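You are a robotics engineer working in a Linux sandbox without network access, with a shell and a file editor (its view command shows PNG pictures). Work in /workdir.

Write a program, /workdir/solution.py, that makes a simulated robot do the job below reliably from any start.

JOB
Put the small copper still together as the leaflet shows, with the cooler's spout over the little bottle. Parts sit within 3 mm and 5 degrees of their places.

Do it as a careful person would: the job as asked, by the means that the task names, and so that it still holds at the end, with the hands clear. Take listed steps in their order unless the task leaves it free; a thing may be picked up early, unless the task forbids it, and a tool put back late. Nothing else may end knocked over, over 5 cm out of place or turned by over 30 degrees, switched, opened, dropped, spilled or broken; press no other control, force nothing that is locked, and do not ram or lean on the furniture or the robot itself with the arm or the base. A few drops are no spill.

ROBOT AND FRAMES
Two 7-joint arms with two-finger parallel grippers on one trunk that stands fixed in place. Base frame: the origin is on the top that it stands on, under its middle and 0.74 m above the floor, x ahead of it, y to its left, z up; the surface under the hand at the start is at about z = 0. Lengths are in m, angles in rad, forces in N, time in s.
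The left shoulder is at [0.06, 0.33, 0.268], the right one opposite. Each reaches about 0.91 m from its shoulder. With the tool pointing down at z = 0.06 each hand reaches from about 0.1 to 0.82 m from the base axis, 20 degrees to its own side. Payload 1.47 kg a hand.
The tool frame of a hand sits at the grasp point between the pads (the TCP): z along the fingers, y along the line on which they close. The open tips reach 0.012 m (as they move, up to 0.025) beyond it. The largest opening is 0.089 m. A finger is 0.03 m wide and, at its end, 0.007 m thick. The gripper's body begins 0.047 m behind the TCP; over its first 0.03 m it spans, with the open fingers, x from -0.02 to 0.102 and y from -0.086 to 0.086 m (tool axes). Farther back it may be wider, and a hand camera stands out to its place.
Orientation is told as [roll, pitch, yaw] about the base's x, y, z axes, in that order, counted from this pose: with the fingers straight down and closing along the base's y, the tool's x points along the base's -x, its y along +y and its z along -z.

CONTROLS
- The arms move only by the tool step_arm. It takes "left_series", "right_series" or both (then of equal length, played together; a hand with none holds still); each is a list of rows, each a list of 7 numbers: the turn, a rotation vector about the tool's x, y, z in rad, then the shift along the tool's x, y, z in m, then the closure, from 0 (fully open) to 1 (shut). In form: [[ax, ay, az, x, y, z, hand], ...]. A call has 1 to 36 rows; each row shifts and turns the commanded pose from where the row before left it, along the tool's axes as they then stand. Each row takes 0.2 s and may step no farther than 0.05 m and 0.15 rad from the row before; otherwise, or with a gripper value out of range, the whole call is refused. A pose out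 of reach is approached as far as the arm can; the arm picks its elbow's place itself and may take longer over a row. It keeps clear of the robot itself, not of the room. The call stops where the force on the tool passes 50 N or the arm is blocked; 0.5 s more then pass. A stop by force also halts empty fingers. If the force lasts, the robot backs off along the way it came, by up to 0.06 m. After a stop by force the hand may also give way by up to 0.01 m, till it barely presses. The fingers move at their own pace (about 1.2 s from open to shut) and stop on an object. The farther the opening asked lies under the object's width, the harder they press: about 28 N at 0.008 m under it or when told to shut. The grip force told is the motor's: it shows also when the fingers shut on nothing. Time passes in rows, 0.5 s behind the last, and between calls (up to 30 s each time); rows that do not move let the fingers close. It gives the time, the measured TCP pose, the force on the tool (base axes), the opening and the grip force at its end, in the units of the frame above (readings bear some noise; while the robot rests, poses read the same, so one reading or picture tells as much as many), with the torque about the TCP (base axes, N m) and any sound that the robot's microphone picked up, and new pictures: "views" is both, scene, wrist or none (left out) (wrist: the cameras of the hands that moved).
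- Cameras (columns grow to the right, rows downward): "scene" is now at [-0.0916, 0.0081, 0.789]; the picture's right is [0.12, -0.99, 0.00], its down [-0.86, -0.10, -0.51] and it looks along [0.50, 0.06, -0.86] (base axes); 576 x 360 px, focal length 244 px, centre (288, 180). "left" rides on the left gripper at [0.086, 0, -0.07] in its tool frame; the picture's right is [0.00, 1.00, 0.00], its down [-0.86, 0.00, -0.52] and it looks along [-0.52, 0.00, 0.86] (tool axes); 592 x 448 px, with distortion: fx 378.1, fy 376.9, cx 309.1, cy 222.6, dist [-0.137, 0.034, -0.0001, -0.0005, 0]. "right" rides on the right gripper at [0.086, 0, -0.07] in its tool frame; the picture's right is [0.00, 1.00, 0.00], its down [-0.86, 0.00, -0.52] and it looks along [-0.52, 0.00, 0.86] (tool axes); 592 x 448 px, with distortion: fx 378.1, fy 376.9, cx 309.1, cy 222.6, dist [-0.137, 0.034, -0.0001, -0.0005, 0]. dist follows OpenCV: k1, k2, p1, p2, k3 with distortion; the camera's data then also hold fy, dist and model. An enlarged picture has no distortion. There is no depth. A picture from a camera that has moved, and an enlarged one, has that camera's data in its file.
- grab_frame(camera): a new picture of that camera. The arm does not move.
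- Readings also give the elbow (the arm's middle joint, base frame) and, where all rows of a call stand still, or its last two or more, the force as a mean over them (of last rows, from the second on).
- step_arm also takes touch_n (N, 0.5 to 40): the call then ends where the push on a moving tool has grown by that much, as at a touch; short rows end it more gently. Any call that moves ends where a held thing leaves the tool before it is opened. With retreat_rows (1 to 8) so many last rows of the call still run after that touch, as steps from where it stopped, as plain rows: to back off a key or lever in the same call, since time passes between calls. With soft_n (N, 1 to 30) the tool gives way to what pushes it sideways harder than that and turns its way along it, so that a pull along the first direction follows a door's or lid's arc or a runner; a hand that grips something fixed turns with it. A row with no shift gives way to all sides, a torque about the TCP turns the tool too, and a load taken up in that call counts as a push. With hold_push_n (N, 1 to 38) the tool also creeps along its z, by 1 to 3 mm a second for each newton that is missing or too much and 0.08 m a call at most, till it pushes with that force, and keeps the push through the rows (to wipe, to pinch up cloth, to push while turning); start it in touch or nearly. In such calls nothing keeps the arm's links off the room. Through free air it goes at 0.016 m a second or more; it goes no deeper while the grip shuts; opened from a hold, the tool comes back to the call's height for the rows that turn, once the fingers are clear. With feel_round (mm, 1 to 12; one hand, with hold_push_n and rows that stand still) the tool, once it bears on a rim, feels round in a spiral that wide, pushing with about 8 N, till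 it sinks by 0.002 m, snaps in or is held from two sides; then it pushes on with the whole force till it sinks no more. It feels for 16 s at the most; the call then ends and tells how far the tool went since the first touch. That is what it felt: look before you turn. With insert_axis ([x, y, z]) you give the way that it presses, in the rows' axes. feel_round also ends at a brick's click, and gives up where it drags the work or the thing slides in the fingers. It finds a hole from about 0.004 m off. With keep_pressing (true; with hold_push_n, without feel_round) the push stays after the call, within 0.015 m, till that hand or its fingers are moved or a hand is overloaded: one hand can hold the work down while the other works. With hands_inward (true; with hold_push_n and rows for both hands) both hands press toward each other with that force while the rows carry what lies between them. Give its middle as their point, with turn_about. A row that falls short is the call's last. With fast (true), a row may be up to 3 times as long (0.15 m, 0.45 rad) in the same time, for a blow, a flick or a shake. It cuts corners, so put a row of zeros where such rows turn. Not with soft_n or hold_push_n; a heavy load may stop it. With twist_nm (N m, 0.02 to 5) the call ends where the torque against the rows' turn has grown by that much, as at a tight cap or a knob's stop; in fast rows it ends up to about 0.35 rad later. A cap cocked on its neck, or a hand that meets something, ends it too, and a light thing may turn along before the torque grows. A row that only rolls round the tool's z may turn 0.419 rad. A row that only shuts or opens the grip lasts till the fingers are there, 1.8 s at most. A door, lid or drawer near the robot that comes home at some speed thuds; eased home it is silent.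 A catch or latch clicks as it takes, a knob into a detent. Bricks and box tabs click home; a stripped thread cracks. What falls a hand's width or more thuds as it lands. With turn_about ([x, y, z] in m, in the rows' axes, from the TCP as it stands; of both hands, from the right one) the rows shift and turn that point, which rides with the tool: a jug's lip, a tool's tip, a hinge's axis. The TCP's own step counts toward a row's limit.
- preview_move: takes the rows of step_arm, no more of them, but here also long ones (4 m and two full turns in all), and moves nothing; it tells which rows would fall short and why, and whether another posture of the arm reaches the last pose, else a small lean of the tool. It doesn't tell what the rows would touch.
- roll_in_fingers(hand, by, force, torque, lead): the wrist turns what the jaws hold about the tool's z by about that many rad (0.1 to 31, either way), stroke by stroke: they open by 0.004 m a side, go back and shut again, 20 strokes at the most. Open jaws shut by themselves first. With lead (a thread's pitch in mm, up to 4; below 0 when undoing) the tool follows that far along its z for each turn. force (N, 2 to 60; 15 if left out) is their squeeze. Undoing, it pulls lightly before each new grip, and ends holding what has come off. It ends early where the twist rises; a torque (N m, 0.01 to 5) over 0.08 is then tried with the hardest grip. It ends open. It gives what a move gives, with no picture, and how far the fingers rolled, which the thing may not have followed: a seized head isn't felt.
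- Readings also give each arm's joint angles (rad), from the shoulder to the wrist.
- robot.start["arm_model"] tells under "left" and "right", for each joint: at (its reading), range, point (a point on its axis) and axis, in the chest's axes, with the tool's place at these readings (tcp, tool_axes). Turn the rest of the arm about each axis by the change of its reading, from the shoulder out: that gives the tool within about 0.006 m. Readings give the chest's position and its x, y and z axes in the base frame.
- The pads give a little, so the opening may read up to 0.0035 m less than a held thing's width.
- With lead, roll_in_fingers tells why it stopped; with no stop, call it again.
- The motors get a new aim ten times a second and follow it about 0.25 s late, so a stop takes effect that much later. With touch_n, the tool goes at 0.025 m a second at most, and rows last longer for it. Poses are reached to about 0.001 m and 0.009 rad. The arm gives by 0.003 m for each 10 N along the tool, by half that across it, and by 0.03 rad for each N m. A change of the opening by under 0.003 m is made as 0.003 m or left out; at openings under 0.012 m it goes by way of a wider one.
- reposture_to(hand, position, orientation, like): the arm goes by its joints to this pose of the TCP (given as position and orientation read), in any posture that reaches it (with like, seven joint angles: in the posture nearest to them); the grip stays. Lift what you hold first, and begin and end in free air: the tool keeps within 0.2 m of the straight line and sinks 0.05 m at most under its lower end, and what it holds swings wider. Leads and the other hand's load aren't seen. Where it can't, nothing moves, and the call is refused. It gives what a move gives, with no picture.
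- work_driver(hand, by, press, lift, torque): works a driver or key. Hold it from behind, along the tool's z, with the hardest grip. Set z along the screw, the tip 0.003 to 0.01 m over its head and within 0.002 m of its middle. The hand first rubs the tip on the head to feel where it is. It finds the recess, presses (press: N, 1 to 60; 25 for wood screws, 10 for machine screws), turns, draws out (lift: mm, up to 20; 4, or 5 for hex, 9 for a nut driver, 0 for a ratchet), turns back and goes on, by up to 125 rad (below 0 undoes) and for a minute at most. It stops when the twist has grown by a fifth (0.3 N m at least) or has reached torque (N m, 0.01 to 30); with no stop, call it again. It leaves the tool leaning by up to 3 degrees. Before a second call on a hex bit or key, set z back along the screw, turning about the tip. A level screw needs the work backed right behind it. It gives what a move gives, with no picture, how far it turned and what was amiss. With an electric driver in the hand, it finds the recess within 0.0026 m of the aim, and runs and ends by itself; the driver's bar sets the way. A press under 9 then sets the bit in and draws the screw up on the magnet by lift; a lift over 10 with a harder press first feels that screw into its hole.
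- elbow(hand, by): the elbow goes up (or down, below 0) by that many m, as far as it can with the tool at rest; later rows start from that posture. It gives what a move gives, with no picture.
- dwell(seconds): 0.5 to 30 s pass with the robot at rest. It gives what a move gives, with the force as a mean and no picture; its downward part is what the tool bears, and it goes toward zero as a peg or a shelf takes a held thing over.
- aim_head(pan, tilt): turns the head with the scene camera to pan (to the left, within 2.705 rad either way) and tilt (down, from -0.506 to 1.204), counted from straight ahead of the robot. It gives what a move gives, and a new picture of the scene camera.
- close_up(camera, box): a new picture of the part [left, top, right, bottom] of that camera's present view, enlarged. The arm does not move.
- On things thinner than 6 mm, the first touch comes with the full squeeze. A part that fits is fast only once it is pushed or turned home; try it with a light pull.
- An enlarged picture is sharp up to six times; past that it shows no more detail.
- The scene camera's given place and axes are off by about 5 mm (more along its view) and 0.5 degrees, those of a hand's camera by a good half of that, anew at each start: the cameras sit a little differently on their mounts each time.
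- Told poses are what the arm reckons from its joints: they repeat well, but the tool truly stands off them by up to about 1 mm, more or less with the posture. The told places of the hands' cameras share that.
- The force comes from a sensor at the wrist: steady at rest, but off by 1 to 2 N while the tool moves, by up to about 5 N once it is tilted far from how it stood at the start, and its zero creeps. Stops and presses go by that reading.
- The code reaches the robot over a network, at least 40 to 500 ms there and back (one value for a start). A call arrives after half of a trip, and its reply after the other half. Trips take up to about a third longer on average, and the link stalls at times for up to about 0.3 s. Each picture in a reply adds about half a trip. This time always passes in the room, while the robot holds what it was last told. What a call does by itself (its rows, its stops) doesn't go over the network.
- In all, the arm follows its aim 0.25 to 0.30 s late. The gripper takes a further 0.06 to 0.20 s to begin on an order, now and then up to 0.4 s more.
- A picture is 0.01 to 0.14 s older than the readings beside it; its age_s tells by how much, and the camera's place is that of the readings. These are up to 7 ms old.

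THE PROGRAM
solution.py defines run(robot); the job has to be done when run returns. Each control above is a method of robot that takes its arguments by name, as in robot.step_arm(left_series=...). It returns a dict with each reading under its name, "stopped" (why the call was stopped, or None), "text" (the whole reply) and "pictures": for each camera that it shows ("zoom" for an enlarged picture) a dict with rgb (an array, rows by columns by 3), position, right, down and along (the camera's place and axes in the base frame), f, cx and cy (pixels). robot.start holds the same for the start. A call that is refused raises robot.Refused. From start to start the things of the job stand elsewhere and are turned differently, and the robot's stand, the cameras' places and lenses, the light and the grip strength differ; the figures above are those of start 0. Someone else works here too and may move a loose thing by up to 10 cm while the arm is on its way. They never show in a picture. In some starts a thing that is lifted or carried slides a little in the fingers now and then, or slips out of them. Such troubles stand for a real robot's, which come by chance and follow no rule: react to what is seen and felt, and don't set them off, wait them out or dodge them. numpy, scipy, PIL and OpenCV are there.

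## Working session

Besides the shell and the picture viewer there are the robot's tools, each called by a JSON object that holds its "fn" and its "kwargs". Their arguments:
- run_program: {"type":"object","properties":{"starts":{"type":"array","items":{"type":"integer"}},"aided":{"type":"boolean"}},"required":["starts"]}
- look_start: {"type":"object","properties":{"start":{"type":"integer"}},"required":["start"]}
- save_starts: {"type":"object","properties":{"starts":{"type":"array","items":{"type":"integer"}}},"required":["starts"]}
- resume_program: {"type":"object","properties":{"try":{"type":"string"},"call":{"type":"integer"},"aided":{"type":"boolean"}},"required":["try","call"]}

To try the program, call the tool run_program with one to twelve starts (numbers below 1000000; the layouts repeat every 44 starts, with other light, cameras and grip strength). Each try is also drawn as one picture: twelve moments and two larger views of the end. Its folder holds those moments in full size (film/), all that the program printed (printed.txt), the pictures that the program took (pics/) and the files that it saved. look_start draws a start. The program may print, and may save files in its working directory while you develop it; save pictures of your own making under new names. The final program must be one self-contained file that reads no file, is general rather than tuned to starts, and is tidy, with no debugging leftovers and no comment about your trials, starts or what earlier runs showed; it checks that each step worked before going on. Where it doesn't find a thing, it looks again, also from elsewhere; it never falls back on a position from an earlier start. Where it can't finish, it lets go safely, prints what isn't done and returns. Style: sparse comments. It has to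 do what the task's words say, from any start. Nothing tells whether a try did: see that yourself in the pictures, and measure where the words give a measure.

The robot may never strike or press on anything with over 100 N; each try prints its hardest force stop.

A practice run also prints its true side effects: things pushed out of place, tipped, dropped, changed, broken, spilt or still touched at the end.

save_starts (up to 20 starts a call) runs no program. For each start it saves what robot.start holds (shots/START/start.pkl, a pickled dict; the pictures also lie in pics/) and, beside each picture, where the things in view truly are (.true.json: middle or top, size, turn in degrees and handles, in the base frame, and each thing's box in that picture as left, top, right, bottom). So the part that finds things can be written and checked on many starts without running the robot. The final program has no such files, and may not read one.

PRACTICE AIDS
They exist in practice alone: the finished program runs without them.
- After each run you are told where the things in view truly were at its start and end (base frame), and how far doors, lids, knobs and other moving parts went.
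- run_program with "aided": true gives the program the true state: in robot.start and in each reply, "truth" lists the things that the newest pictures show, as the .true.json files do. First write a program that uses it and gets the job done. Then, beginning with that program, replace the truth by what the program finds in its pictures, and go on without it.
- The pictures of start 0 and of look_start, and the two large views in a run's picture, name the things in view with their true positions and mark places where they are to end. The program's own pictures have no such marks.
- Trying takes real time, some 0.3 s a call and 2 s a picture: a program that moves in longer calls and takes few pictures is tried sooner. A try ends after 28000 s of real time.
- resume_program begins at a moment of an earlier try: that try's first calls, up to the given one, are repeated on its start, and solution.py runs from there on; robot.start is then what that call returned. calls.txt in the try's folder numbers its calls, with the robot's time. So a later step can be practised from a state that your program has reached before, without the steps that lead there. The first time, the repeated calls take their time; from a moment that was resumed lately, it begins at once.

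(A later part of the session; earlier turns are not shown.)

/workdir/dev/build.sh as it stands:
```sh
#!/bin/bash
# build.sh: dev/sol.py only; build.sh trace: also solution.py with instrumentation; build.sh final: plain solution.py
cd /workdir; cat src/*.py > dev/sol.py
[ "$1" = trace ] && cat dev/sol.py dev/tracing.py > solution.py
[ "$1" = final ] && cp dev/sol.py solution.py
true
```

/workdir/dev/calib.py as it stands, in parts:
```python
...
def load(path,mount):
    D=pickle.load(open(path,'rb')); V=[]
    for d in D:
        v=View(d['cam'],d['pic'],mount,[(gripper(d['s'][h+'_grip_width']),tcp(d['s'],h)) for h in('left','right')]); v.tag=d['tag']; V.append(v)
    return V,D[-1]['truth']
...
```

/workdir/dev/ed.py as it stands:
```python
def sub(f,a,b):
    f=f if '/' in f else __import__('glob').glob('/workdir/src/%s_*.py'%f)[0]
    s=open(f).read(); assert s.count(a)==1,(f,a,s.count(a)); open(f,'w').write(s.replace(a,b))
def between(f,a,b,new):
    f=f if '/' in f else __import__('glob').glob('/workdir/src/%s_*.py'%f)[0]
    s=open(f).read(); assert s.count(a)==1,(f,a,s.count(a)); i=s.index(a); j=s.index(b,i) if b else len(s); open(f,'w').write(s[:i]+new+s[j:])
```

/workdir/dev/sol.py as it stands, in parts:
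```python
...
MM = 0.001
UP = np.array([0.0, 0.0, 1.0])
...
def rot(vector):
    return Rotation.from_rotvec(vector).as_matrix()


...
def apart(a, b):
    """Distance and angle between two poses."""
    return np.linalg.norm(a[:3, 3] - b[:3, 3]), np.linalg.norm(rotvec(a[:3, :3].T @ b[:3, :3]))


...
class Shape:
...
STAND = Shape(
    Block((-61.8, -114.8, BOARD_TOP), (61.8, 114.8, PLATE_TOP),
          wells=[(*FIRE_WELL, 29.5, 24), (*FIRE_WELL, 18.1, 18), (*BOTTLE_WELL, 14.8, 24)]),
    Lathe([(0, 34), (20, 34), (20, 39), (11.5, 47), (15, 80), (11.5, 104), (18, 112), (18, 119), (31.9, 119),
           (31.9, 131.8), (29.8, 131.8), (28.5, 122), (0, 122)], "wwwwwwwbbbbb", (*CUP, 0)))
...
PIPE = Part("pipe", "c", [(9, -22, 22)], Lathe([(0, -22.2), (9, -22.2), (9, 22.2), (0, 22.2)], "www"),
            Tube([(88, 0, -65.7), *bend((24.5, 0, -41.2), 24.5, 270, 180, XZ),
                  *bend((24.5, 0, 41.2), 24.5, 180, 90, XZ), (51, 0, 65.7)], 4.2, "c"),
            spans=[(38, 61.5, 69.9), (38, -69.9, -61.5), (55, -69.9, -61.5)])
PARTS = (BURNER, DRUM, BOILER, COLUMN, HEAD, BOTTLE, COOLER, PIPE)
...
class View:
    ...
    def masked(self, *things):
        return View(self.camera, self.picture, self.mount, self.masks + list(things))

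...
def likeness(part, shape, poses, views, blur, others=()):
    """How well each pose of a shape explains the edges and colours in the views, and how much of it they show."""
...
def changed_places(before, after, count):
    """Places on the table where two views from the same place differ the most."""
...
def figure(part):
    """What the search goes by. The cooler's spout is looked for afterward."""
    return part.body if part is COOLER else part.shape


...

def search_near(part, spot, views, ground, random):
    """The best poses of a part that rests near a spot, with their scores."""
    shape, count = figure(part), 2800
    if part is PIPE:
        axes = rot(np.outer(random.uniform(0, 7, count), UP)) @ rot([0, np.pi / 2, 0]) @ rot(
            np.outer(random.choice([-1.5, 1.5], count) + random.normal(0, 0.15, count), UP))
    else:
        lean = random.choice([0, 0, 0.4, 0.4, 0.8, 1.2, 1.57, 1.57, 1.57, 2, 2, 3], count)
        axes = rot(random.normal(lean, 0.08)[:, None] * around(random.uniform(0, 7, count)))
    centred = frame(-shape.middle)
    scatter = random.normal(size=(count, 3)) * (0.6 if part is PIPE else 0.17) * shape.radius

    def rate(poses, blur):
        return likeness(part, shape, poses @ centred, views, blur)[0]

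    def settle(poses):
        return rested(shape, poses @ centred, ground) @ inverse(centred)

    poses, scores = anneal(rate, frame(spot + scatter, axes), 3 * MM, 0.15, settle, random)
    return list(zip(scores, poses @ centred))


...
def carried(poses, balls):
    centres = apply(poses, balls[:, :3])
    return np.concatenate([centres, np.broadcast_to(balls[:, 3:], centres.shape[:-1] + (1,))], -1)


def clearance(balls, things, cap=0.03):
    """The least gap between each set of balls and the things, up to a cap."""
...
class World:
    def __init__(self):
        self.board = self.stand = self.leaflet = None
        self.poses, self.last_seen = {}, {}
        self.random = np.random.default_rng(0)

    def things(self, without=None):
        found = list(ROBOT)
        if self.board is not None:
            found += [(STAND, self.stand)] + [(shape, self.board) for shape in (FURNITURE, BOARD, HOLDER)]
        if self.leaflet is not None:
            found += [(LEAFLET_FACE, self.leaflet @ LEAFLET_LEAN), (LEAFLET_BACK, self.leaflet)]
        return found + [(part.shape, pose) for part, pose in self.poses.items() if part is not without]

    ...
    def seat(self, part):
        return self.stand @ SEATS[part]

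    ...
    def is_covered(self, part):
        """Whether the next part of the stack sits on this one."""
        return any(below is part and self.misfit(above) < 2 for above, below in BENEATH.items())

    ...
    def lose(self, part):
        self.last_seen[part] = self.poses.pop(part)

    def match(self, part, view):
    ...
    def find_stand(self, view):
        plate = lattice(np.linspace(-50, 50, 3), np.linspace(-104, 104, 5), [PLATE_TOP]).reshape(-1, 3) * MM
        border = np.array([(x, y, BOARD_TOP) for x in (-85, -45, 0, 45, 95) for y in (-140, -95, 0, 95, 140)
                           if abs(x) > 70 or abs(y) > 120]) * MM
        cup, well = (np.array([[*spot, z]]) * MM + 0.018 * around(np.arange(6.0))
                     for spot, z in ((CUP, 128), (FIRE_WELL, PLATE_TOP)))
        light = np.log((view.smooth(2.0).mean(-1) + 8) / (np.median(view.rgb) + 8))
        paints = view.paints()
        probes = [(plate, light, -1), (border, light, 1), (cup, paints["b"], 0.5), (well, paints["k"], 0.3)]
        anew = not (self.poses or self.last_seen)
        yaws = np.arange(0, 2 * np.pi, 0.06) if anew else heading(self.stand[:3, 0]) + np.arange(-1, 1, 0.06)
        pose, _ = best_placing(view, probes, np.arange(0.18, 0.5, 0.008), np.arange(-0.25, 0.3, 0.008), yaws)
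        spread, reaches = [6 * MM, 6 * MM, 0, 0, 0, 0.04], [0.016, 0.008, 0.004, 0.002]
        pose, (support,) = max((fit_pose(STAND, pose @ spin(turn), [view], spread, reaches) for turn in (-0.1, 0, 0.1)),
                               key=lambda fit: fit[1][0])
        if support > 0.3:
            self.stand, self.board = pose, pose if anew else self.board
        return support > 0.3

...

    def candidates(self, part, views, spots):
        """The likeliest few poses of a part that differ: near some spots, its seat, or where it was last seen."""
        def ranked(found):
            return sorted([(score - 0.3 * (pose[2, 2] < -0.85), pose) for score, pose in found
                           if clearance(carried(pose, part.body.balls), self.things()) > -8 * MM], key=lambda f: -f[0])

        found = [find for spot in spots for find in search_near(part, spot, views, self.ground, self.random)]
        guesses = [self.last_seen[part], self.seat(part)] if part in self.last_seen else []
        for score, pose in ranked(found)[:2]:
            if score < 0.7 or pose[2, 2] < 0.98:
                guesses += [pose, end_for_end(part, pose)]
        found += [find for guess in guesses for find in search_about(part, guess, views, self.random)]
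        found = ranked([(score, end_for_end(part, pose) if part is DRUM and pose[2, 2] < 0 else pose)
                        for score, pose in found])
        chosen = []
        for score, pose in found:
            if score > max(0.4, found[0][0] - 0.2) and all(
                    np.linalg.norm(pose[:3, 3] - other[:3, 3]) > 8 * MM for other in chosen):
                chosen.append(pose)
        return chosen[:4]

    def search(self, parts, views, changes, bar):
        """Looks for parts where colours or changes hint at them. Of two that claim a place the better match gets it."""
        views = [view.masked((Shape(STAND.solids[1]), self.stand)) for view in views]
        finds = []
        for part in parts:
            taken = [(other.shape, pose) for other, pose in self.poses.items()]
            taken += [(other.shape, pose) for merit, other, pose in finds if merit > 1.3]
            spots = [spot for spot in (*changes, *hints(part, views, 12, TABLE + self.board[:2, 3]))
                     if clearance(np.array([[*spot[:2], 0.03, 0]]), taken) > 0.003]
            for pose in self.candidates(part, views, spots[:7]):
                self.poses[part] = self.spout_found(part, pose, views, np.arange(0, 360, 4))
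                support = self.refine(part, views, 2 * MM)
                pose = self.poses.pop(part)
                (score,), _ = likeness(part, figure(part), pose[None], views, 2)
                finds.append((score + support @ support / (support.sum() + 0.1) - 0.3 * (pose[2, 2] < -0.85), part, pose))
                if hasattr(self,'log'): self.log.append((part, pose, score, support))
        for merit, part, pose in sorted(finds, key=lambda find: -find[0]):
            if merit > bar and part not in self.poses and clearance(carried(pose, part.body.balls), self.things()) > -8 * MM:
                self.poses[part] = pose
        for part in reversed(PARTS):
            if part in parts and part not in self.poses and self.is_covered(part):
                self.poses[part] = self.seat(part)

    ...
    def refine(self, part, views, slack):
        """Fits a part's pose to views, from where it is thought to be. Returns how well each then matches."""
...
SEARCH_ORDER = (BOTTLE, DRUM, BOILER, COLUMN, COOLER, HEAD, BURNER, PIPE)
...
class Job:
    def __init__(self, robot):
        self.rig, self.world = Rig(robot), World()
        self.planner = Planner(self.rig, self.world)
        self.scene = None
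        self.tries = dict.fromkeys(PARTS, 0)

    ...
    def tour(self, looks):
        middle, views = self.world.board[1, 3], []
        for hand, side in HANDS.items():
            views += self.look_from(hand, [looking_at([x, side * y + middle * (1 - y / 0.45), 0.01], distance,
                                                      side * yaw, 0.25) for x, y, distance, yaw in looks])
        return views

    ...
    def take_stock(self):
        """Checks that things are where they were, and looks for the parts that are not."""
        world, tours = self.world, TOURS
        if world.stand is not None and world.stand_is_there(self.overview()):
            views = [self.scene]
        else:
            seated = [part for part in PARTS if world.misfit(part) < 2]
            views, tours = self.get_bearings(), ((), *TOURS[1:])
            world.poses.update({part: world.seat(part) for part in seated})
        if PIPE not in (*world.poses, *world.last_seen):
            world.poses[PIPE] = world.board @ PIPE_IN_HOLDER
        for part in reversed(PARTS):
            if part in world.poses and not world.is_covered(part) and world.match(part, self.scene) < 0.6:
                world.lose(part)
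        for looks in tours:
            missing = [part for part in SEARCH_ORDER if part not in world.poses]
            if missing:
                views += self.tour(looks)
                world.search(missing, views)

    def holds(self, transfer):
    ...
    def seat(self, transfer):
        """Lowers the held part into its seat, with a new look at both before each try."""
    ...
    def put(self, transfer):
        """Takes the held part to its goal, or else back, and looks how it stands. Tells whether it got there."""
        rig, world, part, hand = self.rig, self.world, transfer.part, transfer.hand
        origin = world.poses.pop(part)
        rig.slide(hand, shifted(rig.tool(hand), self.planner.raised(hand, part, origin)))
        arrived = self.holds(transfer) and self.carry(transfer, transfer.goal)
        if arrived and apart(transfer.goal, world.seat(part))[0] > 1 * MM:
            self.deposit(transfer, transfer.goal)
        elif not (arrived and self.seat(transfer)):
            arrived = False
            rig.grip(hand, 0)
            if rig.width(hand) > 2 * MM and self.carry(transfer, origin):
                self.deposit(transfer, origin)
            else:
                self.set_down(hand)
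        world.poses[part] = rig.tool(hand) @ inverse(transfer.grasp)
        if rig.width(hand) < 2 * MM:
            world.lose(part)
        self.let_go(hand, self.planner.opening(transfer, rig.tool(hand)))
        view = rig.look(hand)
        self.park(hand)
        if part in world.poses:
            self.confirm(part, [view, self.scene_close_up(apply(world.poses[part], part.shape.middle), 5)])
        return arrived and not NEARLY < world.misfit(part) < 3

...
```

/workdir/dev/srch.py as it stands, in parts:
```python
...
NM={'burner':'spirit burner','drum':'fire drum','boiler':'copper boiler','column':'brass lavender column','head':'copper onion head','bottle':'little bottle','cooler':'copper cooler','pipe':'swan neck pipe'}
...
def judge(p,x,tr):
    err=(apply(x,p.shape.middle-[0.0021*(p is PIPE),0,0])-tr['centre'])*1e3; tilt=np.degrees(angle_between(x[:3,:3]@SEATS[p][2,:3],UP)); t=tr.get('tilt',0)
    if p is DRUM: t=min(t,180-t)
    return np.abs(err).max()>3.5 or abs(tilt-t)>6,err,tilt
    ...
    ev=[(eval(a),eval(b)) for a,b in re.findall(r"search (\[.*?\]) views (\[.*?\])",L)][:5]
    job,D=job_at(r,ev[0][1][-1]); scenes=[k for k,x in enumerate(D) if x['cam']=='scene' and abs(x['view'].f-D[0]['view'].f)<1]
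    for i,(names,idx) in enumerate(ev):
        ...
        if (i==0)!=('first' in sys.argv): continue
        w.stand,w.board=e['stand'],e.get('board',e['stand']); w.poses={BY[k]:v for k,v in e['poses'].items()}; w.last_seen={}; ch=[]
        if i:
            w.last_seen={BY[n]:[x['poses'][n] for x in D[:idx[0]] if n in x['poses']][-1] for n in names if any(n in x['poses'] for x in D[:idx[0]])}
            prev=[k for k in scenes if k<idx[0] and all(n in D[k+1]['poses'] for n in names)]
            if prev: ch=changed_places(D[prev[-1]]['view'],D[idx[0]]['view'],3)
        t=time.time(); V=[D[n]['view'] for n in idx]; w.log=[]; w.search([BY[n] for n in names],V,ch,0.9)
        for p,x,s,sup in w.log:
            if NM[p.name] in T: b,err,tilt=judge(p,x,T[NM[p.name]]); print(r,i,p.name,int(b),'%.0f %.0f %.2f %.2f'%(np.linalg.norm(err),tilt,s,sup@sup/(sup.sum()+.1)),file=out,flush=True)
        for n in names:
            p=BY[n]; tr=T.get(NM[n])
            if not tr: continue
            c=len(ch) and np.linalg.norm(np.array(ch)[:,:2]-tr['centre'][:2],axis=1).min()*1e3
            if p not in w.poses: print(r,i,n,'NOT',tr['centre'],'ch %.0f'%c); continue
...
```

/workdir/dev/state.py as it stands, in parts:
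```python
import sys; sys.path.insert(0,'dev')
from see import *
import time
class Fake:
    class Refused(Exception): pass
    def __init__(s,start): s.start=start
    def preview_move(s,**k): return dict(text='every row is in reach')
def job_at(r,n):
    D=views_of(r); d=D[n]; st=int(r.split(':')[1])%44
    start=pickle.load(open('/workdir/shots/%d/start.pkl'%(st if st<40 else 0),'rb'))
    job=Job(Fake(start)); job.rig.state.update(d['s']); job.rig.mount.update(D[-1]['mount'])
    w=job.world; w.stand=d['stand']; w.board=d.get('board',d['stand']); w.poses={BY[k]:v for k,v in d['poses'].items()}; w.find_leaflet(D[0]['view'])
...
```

```bash
cd /workdir && cat /tmp/cand_* | awk '{m=$7+$8; if($4==0) print "T",m,$0; else print "F",m,$0}' | sort -k2 -n > /tmp/c.txt; echo true lowest; grep ^T /tmp/c.txt | head -8; echo false highest; grep ^F /tmp/c.txt | tail -22; grep -E "016:25|020:12 2|018:2 1 pipe" /tmp/c.txt | head -20; grep -nE "search|found" runs/018_start2/log.txt | tail -6 | cut -c1-150
```

```text
true lowest
T 0.9 016:25 3 column 0 1 90 0.58 0.32
T 0.99 016:25 4 column 0 1 90 0.64 0.35
T 1.18 021:13 4 cooler 0 1 66 0.74 0.44
T 1.31 020:3 1 cooler 0 1 0 0.91 0.40
T 1.36 016:1 4 head 0 0 116 0.94 0.42
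T 1.36 016:1 4 head 0 0 116 0.94 0.42
T 1.37 016:1 3 head 0 0 116 0.94 0.43
T 1.38 018:2 2 pipe 0 1 0 0.83 0.55
false highest
F 1.05 018:2 1 pipe 1 19 6 0.71 0.34
F 1.06 018:2 1 pipe 1 173 148 0.63 0.43
F 1.07 016:1 3 head 1 21 14 0.80 0.27
F 1.08 016:1 3 head 1 5 94 0.82 0.26
F 1.12 021:13 4 cooler 1 31 114 0.79 0.33
F 1.12 021:13 4 cooler 1 36 115 0.80 0.32
F 1.13 016:25 1 boiler 1 6 128 0.85 0.28
F 1.15 016:25 1 boiler 1 7 135 0.88 0.27
F 1.16 016:1 2 boiler 1 16 130 0.85 0.31
F 1.17 021:7 1 drum 1 306 64 0.59 0.58
F 1.18 016:2 2 head 1 21 15 0.90 0.28
F 1.2 016:25 1 boiler 1 2 8 0.91 0.29
F 1.21 016:1 2 boiler 1 7 128 0.89 0.32
F 1.24 021:7 2 column 1 8 15 0.85 0.39
F 1.28 016:34 1 bottle 1 23 81 0.71 0.57
F 1.28 021:7 1 drum 1 300 71 0.76 0.52
F 1.54 016:1 1 burner 1 12 127 1.07 0.47
F 1.54 018:1 1 bottle 1 17 73 0.99 0.55
F 1.56 018:1 1 bottle 1 18 87 1.01 0.55
F 1.58 018:1 1 bottle 1 18 83 1.02 0.56
F 1.78 016:1 1 burner 1 16 151 1.16 0.62
F 1.84 021:22 2 bottle 1 19 162 1.12 0.72
F 0.61 020:12 2 pipe 1 227 132 0.44 0.17
F 0.66 020:12 2 pipe 1 231 116 0.49 0.17
F 0.73 018:2 1 pipe 1 176 113 0.50 0.23
F 0.75 016:25 2 column 1 13 142 0.54 0.21
F 0.76 020:12 2 pipe 1 216 124 0.48 0.28
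F 0.78 016:25 2 column 1 9 80 0.53 0.25
F 0.8 016:25 3 column 1 12 79 0.52 0.28
F 0.81 020:12 2 pipe 1 30 9 0.50 0.31
F 0.82 016:25 2 column 1 6 114 0.55 0.27
F 0.82 016:25 4 column 1 11 122 0.59 0.23
F 0.84 016:25 4 column 1 24 104 0.53 0.31
F 0.86 016:25 3 column 1 28 126 0.51 0.35
F 0.89 016:25 3 column 1 12 101 0.61 0.28
F 0.89 016:25 4 column 1 15 128 0.64 0.25
T 0.9 016:25 3 column 0 1 90 0.58 0.32
F 0.97 018:2 1 pipe 1 43 46 0.59 0.38
T 0.99 016:25 4 column 0 1 90 0.64 0.35
F 1.05 018:2 1 pipe 1 19 6 0.71 0.34
F 1.06 018:2 1 pipe 1 173 148 0.63 0.43
F 1.13 016:25 1 boiler 1 6 128 0.85 0.28
20: 272  22   found head (136.3 9.0 39.4) tilt 115.2 to -177 score 1.01  |err [-0.1 -0.5 -0.4] tilt 114 yaw 86.0
21: 272  22   found burner (300.3 280.9 12.0) tilt 0.0 to -84 score 0.82  |err [ 0.3 -0.1 -0.3] tilt 0 yaw -62.0
313:1238 270 search ['pipe'] views [69, 70, 71, 72, 73, 74, 75, 76, 77]
314:1264 270   found pipe NOT
323:1330 284 search ['pipe'] views [69, 70, 71, 72, 73, 74, 75, 76, 77, 78, 79, 80, 81, 82, 83]
324:1343 284   found pipe (390.1 -234.7 100.9) tilt 90.1 to 90 score 0.71  |err [ 0.1 -0.8 -1.7] tilt 0 yaw -90.0
```

```bash
cd /workdir && python3 - <<'EOF'
import sys; sys.path.insert(0,'dev')
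from ed import *
sub('d',"""    shape, count = figure(part), 2800
    if part is PIPE:
        axes = rot(np.outer(random.uniform(0, 7, count), UP)) @ rot([0, np.pi / 2, 0]) @ rot(
            np.outer(random.choice([-1.5, 1.5], count) + random.normal(0, 0.15, count), UP))
""","""    shape, count = figure(part), 8000 if part is PIPE else 2800
    if part is PIPE:
        angles = random.normal(0, [0, 0.15, 0.3], (count, 3)) * random.uniform(0, 2, (count, 1)) + [0, np.pi / 2, 0]
        angles += np.column_stack([random.uniform(0, 7, count), np.zeros(count), random.choice([-1.5, 1.5], count)])
        axes = Rotation.from_euler("ZYZ", angles).as_matrix()
""")
sub('g',"""        self.last_seen[part] = self.poses.pop(part)
""","""        pose = self.poses.pop(part)
        self.former[part] = [old for old in self.former[part] if apart(old, pose)[0] > 0.02] + [pose]
        return pose
""")
sub('g',"self.poses, self.last_seen = {}, {}","self.poses, self.former = {}, {part: [] for part in PARTS}")
sub('g',"anew = not (self.poses or self.last_seen)","anew = not (self.poses or any(self.former.values()))")
sub('g',"""        guesses = [self.last_seen[part], self.seat(part)] if part in self.last_seen else []
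""","""        guesses = [*self.former[part][-3:], self.seat(part)] if self.former[part] else []
""")
sub('g',"near some spots, its seat, or where it was last seen.","near some spots, its seat, or where it has been.")
sub('g',"spots[:7]","spots[:7 + len(changes) // 2]")
between('g',"                (score,), _ = likeness(part, figure(part), pose[None]","        for part in reversed(PARTS):\n            if part in parts",'''                (score,), _ = likeness(part, figure(part), pose[None], views, 2)
                finds.append((score + support @ support / (support.sum() + 0.1) - oddness(pose), part, pose))
        for merit, part, pose in sorted(finds, key=lambda find: -find[0]):
            if merit > bar and part not in self.poses and self.is_free(part, pose):
                self.poses[part] = pose
''')
sub('g',"""            return sorted([(score - 0.3 * (pose[2, 2] < -0.85), pose) for score, pose in found
                           if clearance(carried(pose, part.body.balls), self.things()) > -8 * MM], key=lambda f: -f[0])
""","""            return sorted([(score - oddness(pose), pose) for score, pose in found if self.is_free(part, pose)],
                          key=lambda find: -find[0])
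""")
sub('g',"""    def candidates(""","""    def is_free(self, part, pose):
        return clearance(carried(pose, part.body.balls), self.things()) > -8 * MM

    def candidates(""")
sub('d',"""def search_near(""","""def oddness(pose):
    \"\"\"A handicap for standing upside down: it is rare, and a plain underside matches too easily.\"\"\"
    return 0.35 * (pose[2, 2] < -0.8)


def search_near(""")
sub('i',"if PIPE not in (*world.poses, *world.last_seen):","if PIPE not in world.poses and not world.former[PIPE]:")
sub('i',"""        for looks in tours:
            missing = [part for part in SEARCH_ORDER if part not in world.poses]
            if missing:
                views += self.tour(looks)
                world.search(missing, views)
""","""        for looks, bar in zip(tours, (1.2, 1.05, 0.9)):
            missing = [part for part in SEARCH_ORDER if part not in world.poses]
            if missing:
                views += self.tour(looks)
                world.search(missing, views, changed_places(self.earlier or self.scene, self.scene, 3), bar)
        if len(world.poses) == len(PARTS):
            self.earlier = self.scene
""")
sub('i',"        self.scene = None\n","        self.scene = self.earlier = None\n")
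sub('i',"origin = world.poses.pop(part)","origin = world.lose(part)")
sub('dev/srch.py',"w.last_seen={}; ch=[]","w.former={p:[] for p in PARTS}; ch=[]")
sub('dev/srch.py',"""            w.last_seen={BY[n]:[x['poses'][n] for x in D[:idx[0]] if n in x['poses']][-1] for n in names if any(n in x['poses'] for x in D[:idx[0]])}
""","""            for n in names:
                for x in D[:idx[0]]:
                    if n in x['poses']: w.poses[BY[n]]=x['poses'][n]; w.lose(BY[n])
""")
sub('dev/srch.py',"    job,D=job_at(","    if not ev: continue\n    job,D=job_at(")
sub('dev/srch.py',"V,ch,0.9)","V,ch,1.2 if len(idx)<10 else 1.05 if len(idx)<16 else .9)")
sub('dev/srch.py',"""        for p,x,s,sup in w.log:
            if NM[p.name] in T: b,err,tilt=judge(p,x,T[NM[p.name]]); print(r,i,p.name,int(b),'%.0f %.0f %.2f %.2f'%(np.linalg.norm(err),tilt,s,sup@sup/(sup.sum()+.1)),file=out,flush=True)
""","""        for p in map(BY.get,names):
            if p in w.poses and not w.is_covered(p):
                x=w.poses[p]; VV=[v.masked((Shape(STAND.solids[1]),w.stand)) for v in V]; sup=w.refine(p,VV,2*MM); w.poses[p]=x
                print('%.2f'%(likeness(p,figure(p),x[None],VV,2)[0][0]+sup@sup/(sup.sum()+.1)),r,i,p.name,file=out,flush=True)
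""")
EOF
grep -n "last_seen" src/*.py dev/tracing.py; bash dev/build.sh; awk 'length>120{print FILENAME": "FNR}' src/*.py
export OMP_NUM_THREADS=1 OPENBLAS_NUM_THREADS=1; rm -f /tmp/cand_*; ( (python3 dev/srch.py '021_*,018_start1[15689]' first > /tmp/m1.txt 2>&1 &); python3 dev/srch.py '020_*,016_start[038]*' first > /tmp/m2.txt 2>&1; python3 dev/srch.py '018_*,020_*,021_start13,021_start22,016_start1,016_start25' > /tmp/m3.txt 2>&1 )
```

```text
Still running in the background as job /tmp/bash_jobs.1000/9694c60f1087 (pid 8796).
```

```bash
cd /workdir && python3 - <<'EOF'
import sys,json,glob,collections
c=collections.defaultdict(list)
for f in glob.glob('shots/*/pics/*scene*.true.json'):
    t=json.load(open(f)); t=t if isinstance(t,list) else t.get('things',t)
    for x in (t if isinstance(t,list) else t.values()):
        if 'tilt' in x: c[x['name']].append(x['tilt'])
for k,v in c.items(): print(k,sorted(collections.Counter(int(round(x,-1)) for x in v).items()))
EOF
grep -n "drum" runs/021_start20/log.txt | cut -c1-120 | head; grep -n "drum" runs/021_start9/log.txt | cut -c1-120 | head -8
```

```text
spirit burner [(0, 35), (30, 2), (90, 2)]
fire drum [(0, 21), (10, 1), (20, 14)]
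copper boiler [(0, 30), (20, 6), (30, 4)]
brass lavender column [(0, 35), (20, 1), (30, 2), (90, 2)]
copper onion head [(0, 27), (90, 4), (110, 7), (120, 2)]
little bottle [(0, 31), (90, 9)]
copper cooler [(0, 38), (90, 2)]
swan neck pipe [(0, 40)]
still stand [(0, 40)]
still board [(0, 40)]
still leaflet [(0, 39)]
17: 120  24 search ['bottle', 'drum', 'boiler', 'column', 'cooler', 'head', 'burner'] views [0, 1, 2, 3, 4, 5, 6, 7, 8]
19: 215  24   found drum (215.5 438.1 8.6) tilt 17.1 to 89 score 1.06  |err [ 0.6  1.2 -0.1] tilt 18 yaw 3.0
48: 329  43 stock STAND 0.54 0.2 pipe 0.88 cool 0.85 bott 1.18 head 1.04 colu 1.13 boil 0.81 drum 1.00 burn 1.15 | undon
49: 342  43 PLAN drum 13s l w58 c2.0 pick (219 453 49) lean 28 to 63 cam 29 place (315 126 67) lean 15 to -0 cam -0
52: 354  46   refine #15 drum sup 0.75 0.66 (215.9 437.7 8.5) tilt 17.8 to 90 moved [ 0.3 -0.4 -0.1] mm [-0.6 -0.1  0. ]
58: 383  53   gauge #16 drum sup 0.78 in tool [-0.7 -0.8 -0.1] mm [ 0.2  0.5 -0.1] deg  |err [0.6 0.3 0.2] tilt 1 yaw -3
68: 417  61   refine #18 drum sup 0.77 0.40 (310.9 124.8 24.1) tilt 0.0 to -163 moved [-0.3 -0.1 -0.5] mm [-0.1  0.1  0.
69: 417  61 PUT drum True misfit 0.33 [ 0.7 -0.7  0. ] mm [ -0.   -0.  -75.3] deg
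70: 419  62 stock STAND 0.52 0.2 pipe 0.89 cool 0.85 bott 1.18 head 1.04 colu 1.13 boil 0.79 drum 1.21 | undone 6
16: 102  24 search ['bottle', 'drum', 'boiler', 'column', 'cooler', 'head', 'burner'] views [0, 1, 2, 3, 4, 5, 6, 7, 8]
18: 154  24   found drum (230.9 441.2 7.7) tilt 15.4 to 87 score 1.01  |err [ 0.4 -0.4  0.3] tilt 16 yaw -106.0
47: 270  43 stock STAND 0.61 0.3 pipe 0.99 cool 1.04 bott 0.96 head 1.08 colu 1.07 boil 1.01 drum 1.00 burn 1.13 | undon
48: 280  43 PLAN drum 10s l w58 c1.9 pick (235 455 50) lean 27 to 59 cam 28 place (313 123 69) lean 15 to -30 cam -30
51: 292  46   refine #15 drum sup 0.71 0.69 (232.4 441.3 8.0) tilt 15.8 to 90 moved [1.5 0.1 0.2] mm [-0.4 -0.8  0.2] de
57: 316  53   gauge #16 drum sup 0.63 in tool [-0.2 -0.2  0.5] mm [-0.3 -0.3  0.1] deg  |err [ 0.5 -0.1  0.3] tilt 0 yaw
67: 347  61   refine #18 drum sup 0.68 0.52 (311.8 123.6 24.0) tilt 0.0 to 51 moved [-0.  -0.6 -0.2] mm [-0.3  0.1  0. ]
68: 347  61 PUT drum False misfit 0.77 [ 2.1 -1.   0. ] mm [ -0.    0.  -59.8] deg
```

```bash
cd /workdir; cat /tmp/bash_jobs.1000/9694c60f1087/stdout | tail -30; cat /tmp/bash_jobs.1000/9694c60f1087/rc; wc -l src/*.py; grep -E "BAD|NOT|Traceback" /tmp/m1.txt /tmp/m2.txt /tmp/m3.txt | head -30; wc -l /tmp/m?.txt
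```

```text
0
  307 src/a_geometry.py
  130 src/b_models.py
  235 src/c_edges.py
  185 src/d_search.py
   78 src/e_arm.py
  103 src/f_rig.py
  283 src/g_world.py
  311 src/h_plan.py
  280 src/i_job.py
 1912 total
/tmp/m3.txt:8/2 67/3 396/3 380/3 0/0 016:25 2 column NOT [0.608, 0.374, 0.027] ch 11
/tmp/m3.txt:016:25 3 column NOT [0.608, 0.374, 0.027] ch 11
  1 /tmp/m1.txt
  1 /tmp/m2.txt
  3 /tmp/m3.txt
  5 total
```

```bash
cd /workdir; cat /tmp/m1.txt /tmp/m2.txt /tmp/m3.txt | cut -c1-1500; cat /tmp/cand_*.txt | sort -n | head -20; cat /tmp/bash_jobs.1000/9694c60f1087/stderr | tail
```

```text
. . . . . . . . . . . . . . . . . . . . . . . . . . . . . . . . . . . . . . . . . . . . . . . . . . . . . . . . . . . . . . . . . . . . . . . . . . . . . . . . . . . . . . . . . . . done
. . . . . . . . . . . . . . . . . . . . . . . . . . . . . . . . . . . . . . . . . . . . . . . . . . . . . . . . . . . . . . . . . . . . . . . . . . . . . . . . . . . . done
8/2 67/3 396/3 380/3 0/0 016:25 2 column NOT [0.608, 0.374, 0.027] ch 11
016:25 3 column NOT [0.608, 0.374, 0.027] ch 11
11/2 28/3 48/3 48/3 48/3 0/0 51/3 9/3 171/3 171/3 21/3 55/2 52/3 24/2 13/3 16/3 14/3 32/3 179/3 done
0.99 016:25 4 column
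1.21 021:13 4 cooler
1.25 020:3 0 cooler
1.25 021:20 0 cooler
1.27 021:14 0 cooler
1.27 021:20 0 burner
1.28 016:0 0 burner
1.28 020:3 0 bottle
1.30 021:9 0 burner
1.31 020:3 1 cooler
1.31 021:23 0 bottle
1.32 020:24 0 burner
1.32 020:39 0 column
1.32 021:9 0 bottle
1.33 016:0 0 cooler
1.33 016:8 0 drum
1.34 021:14 0 head
1.34 021:20 0 boiler
1.34 021:23 0 cooler
1.34 021:9 0 cooler
```

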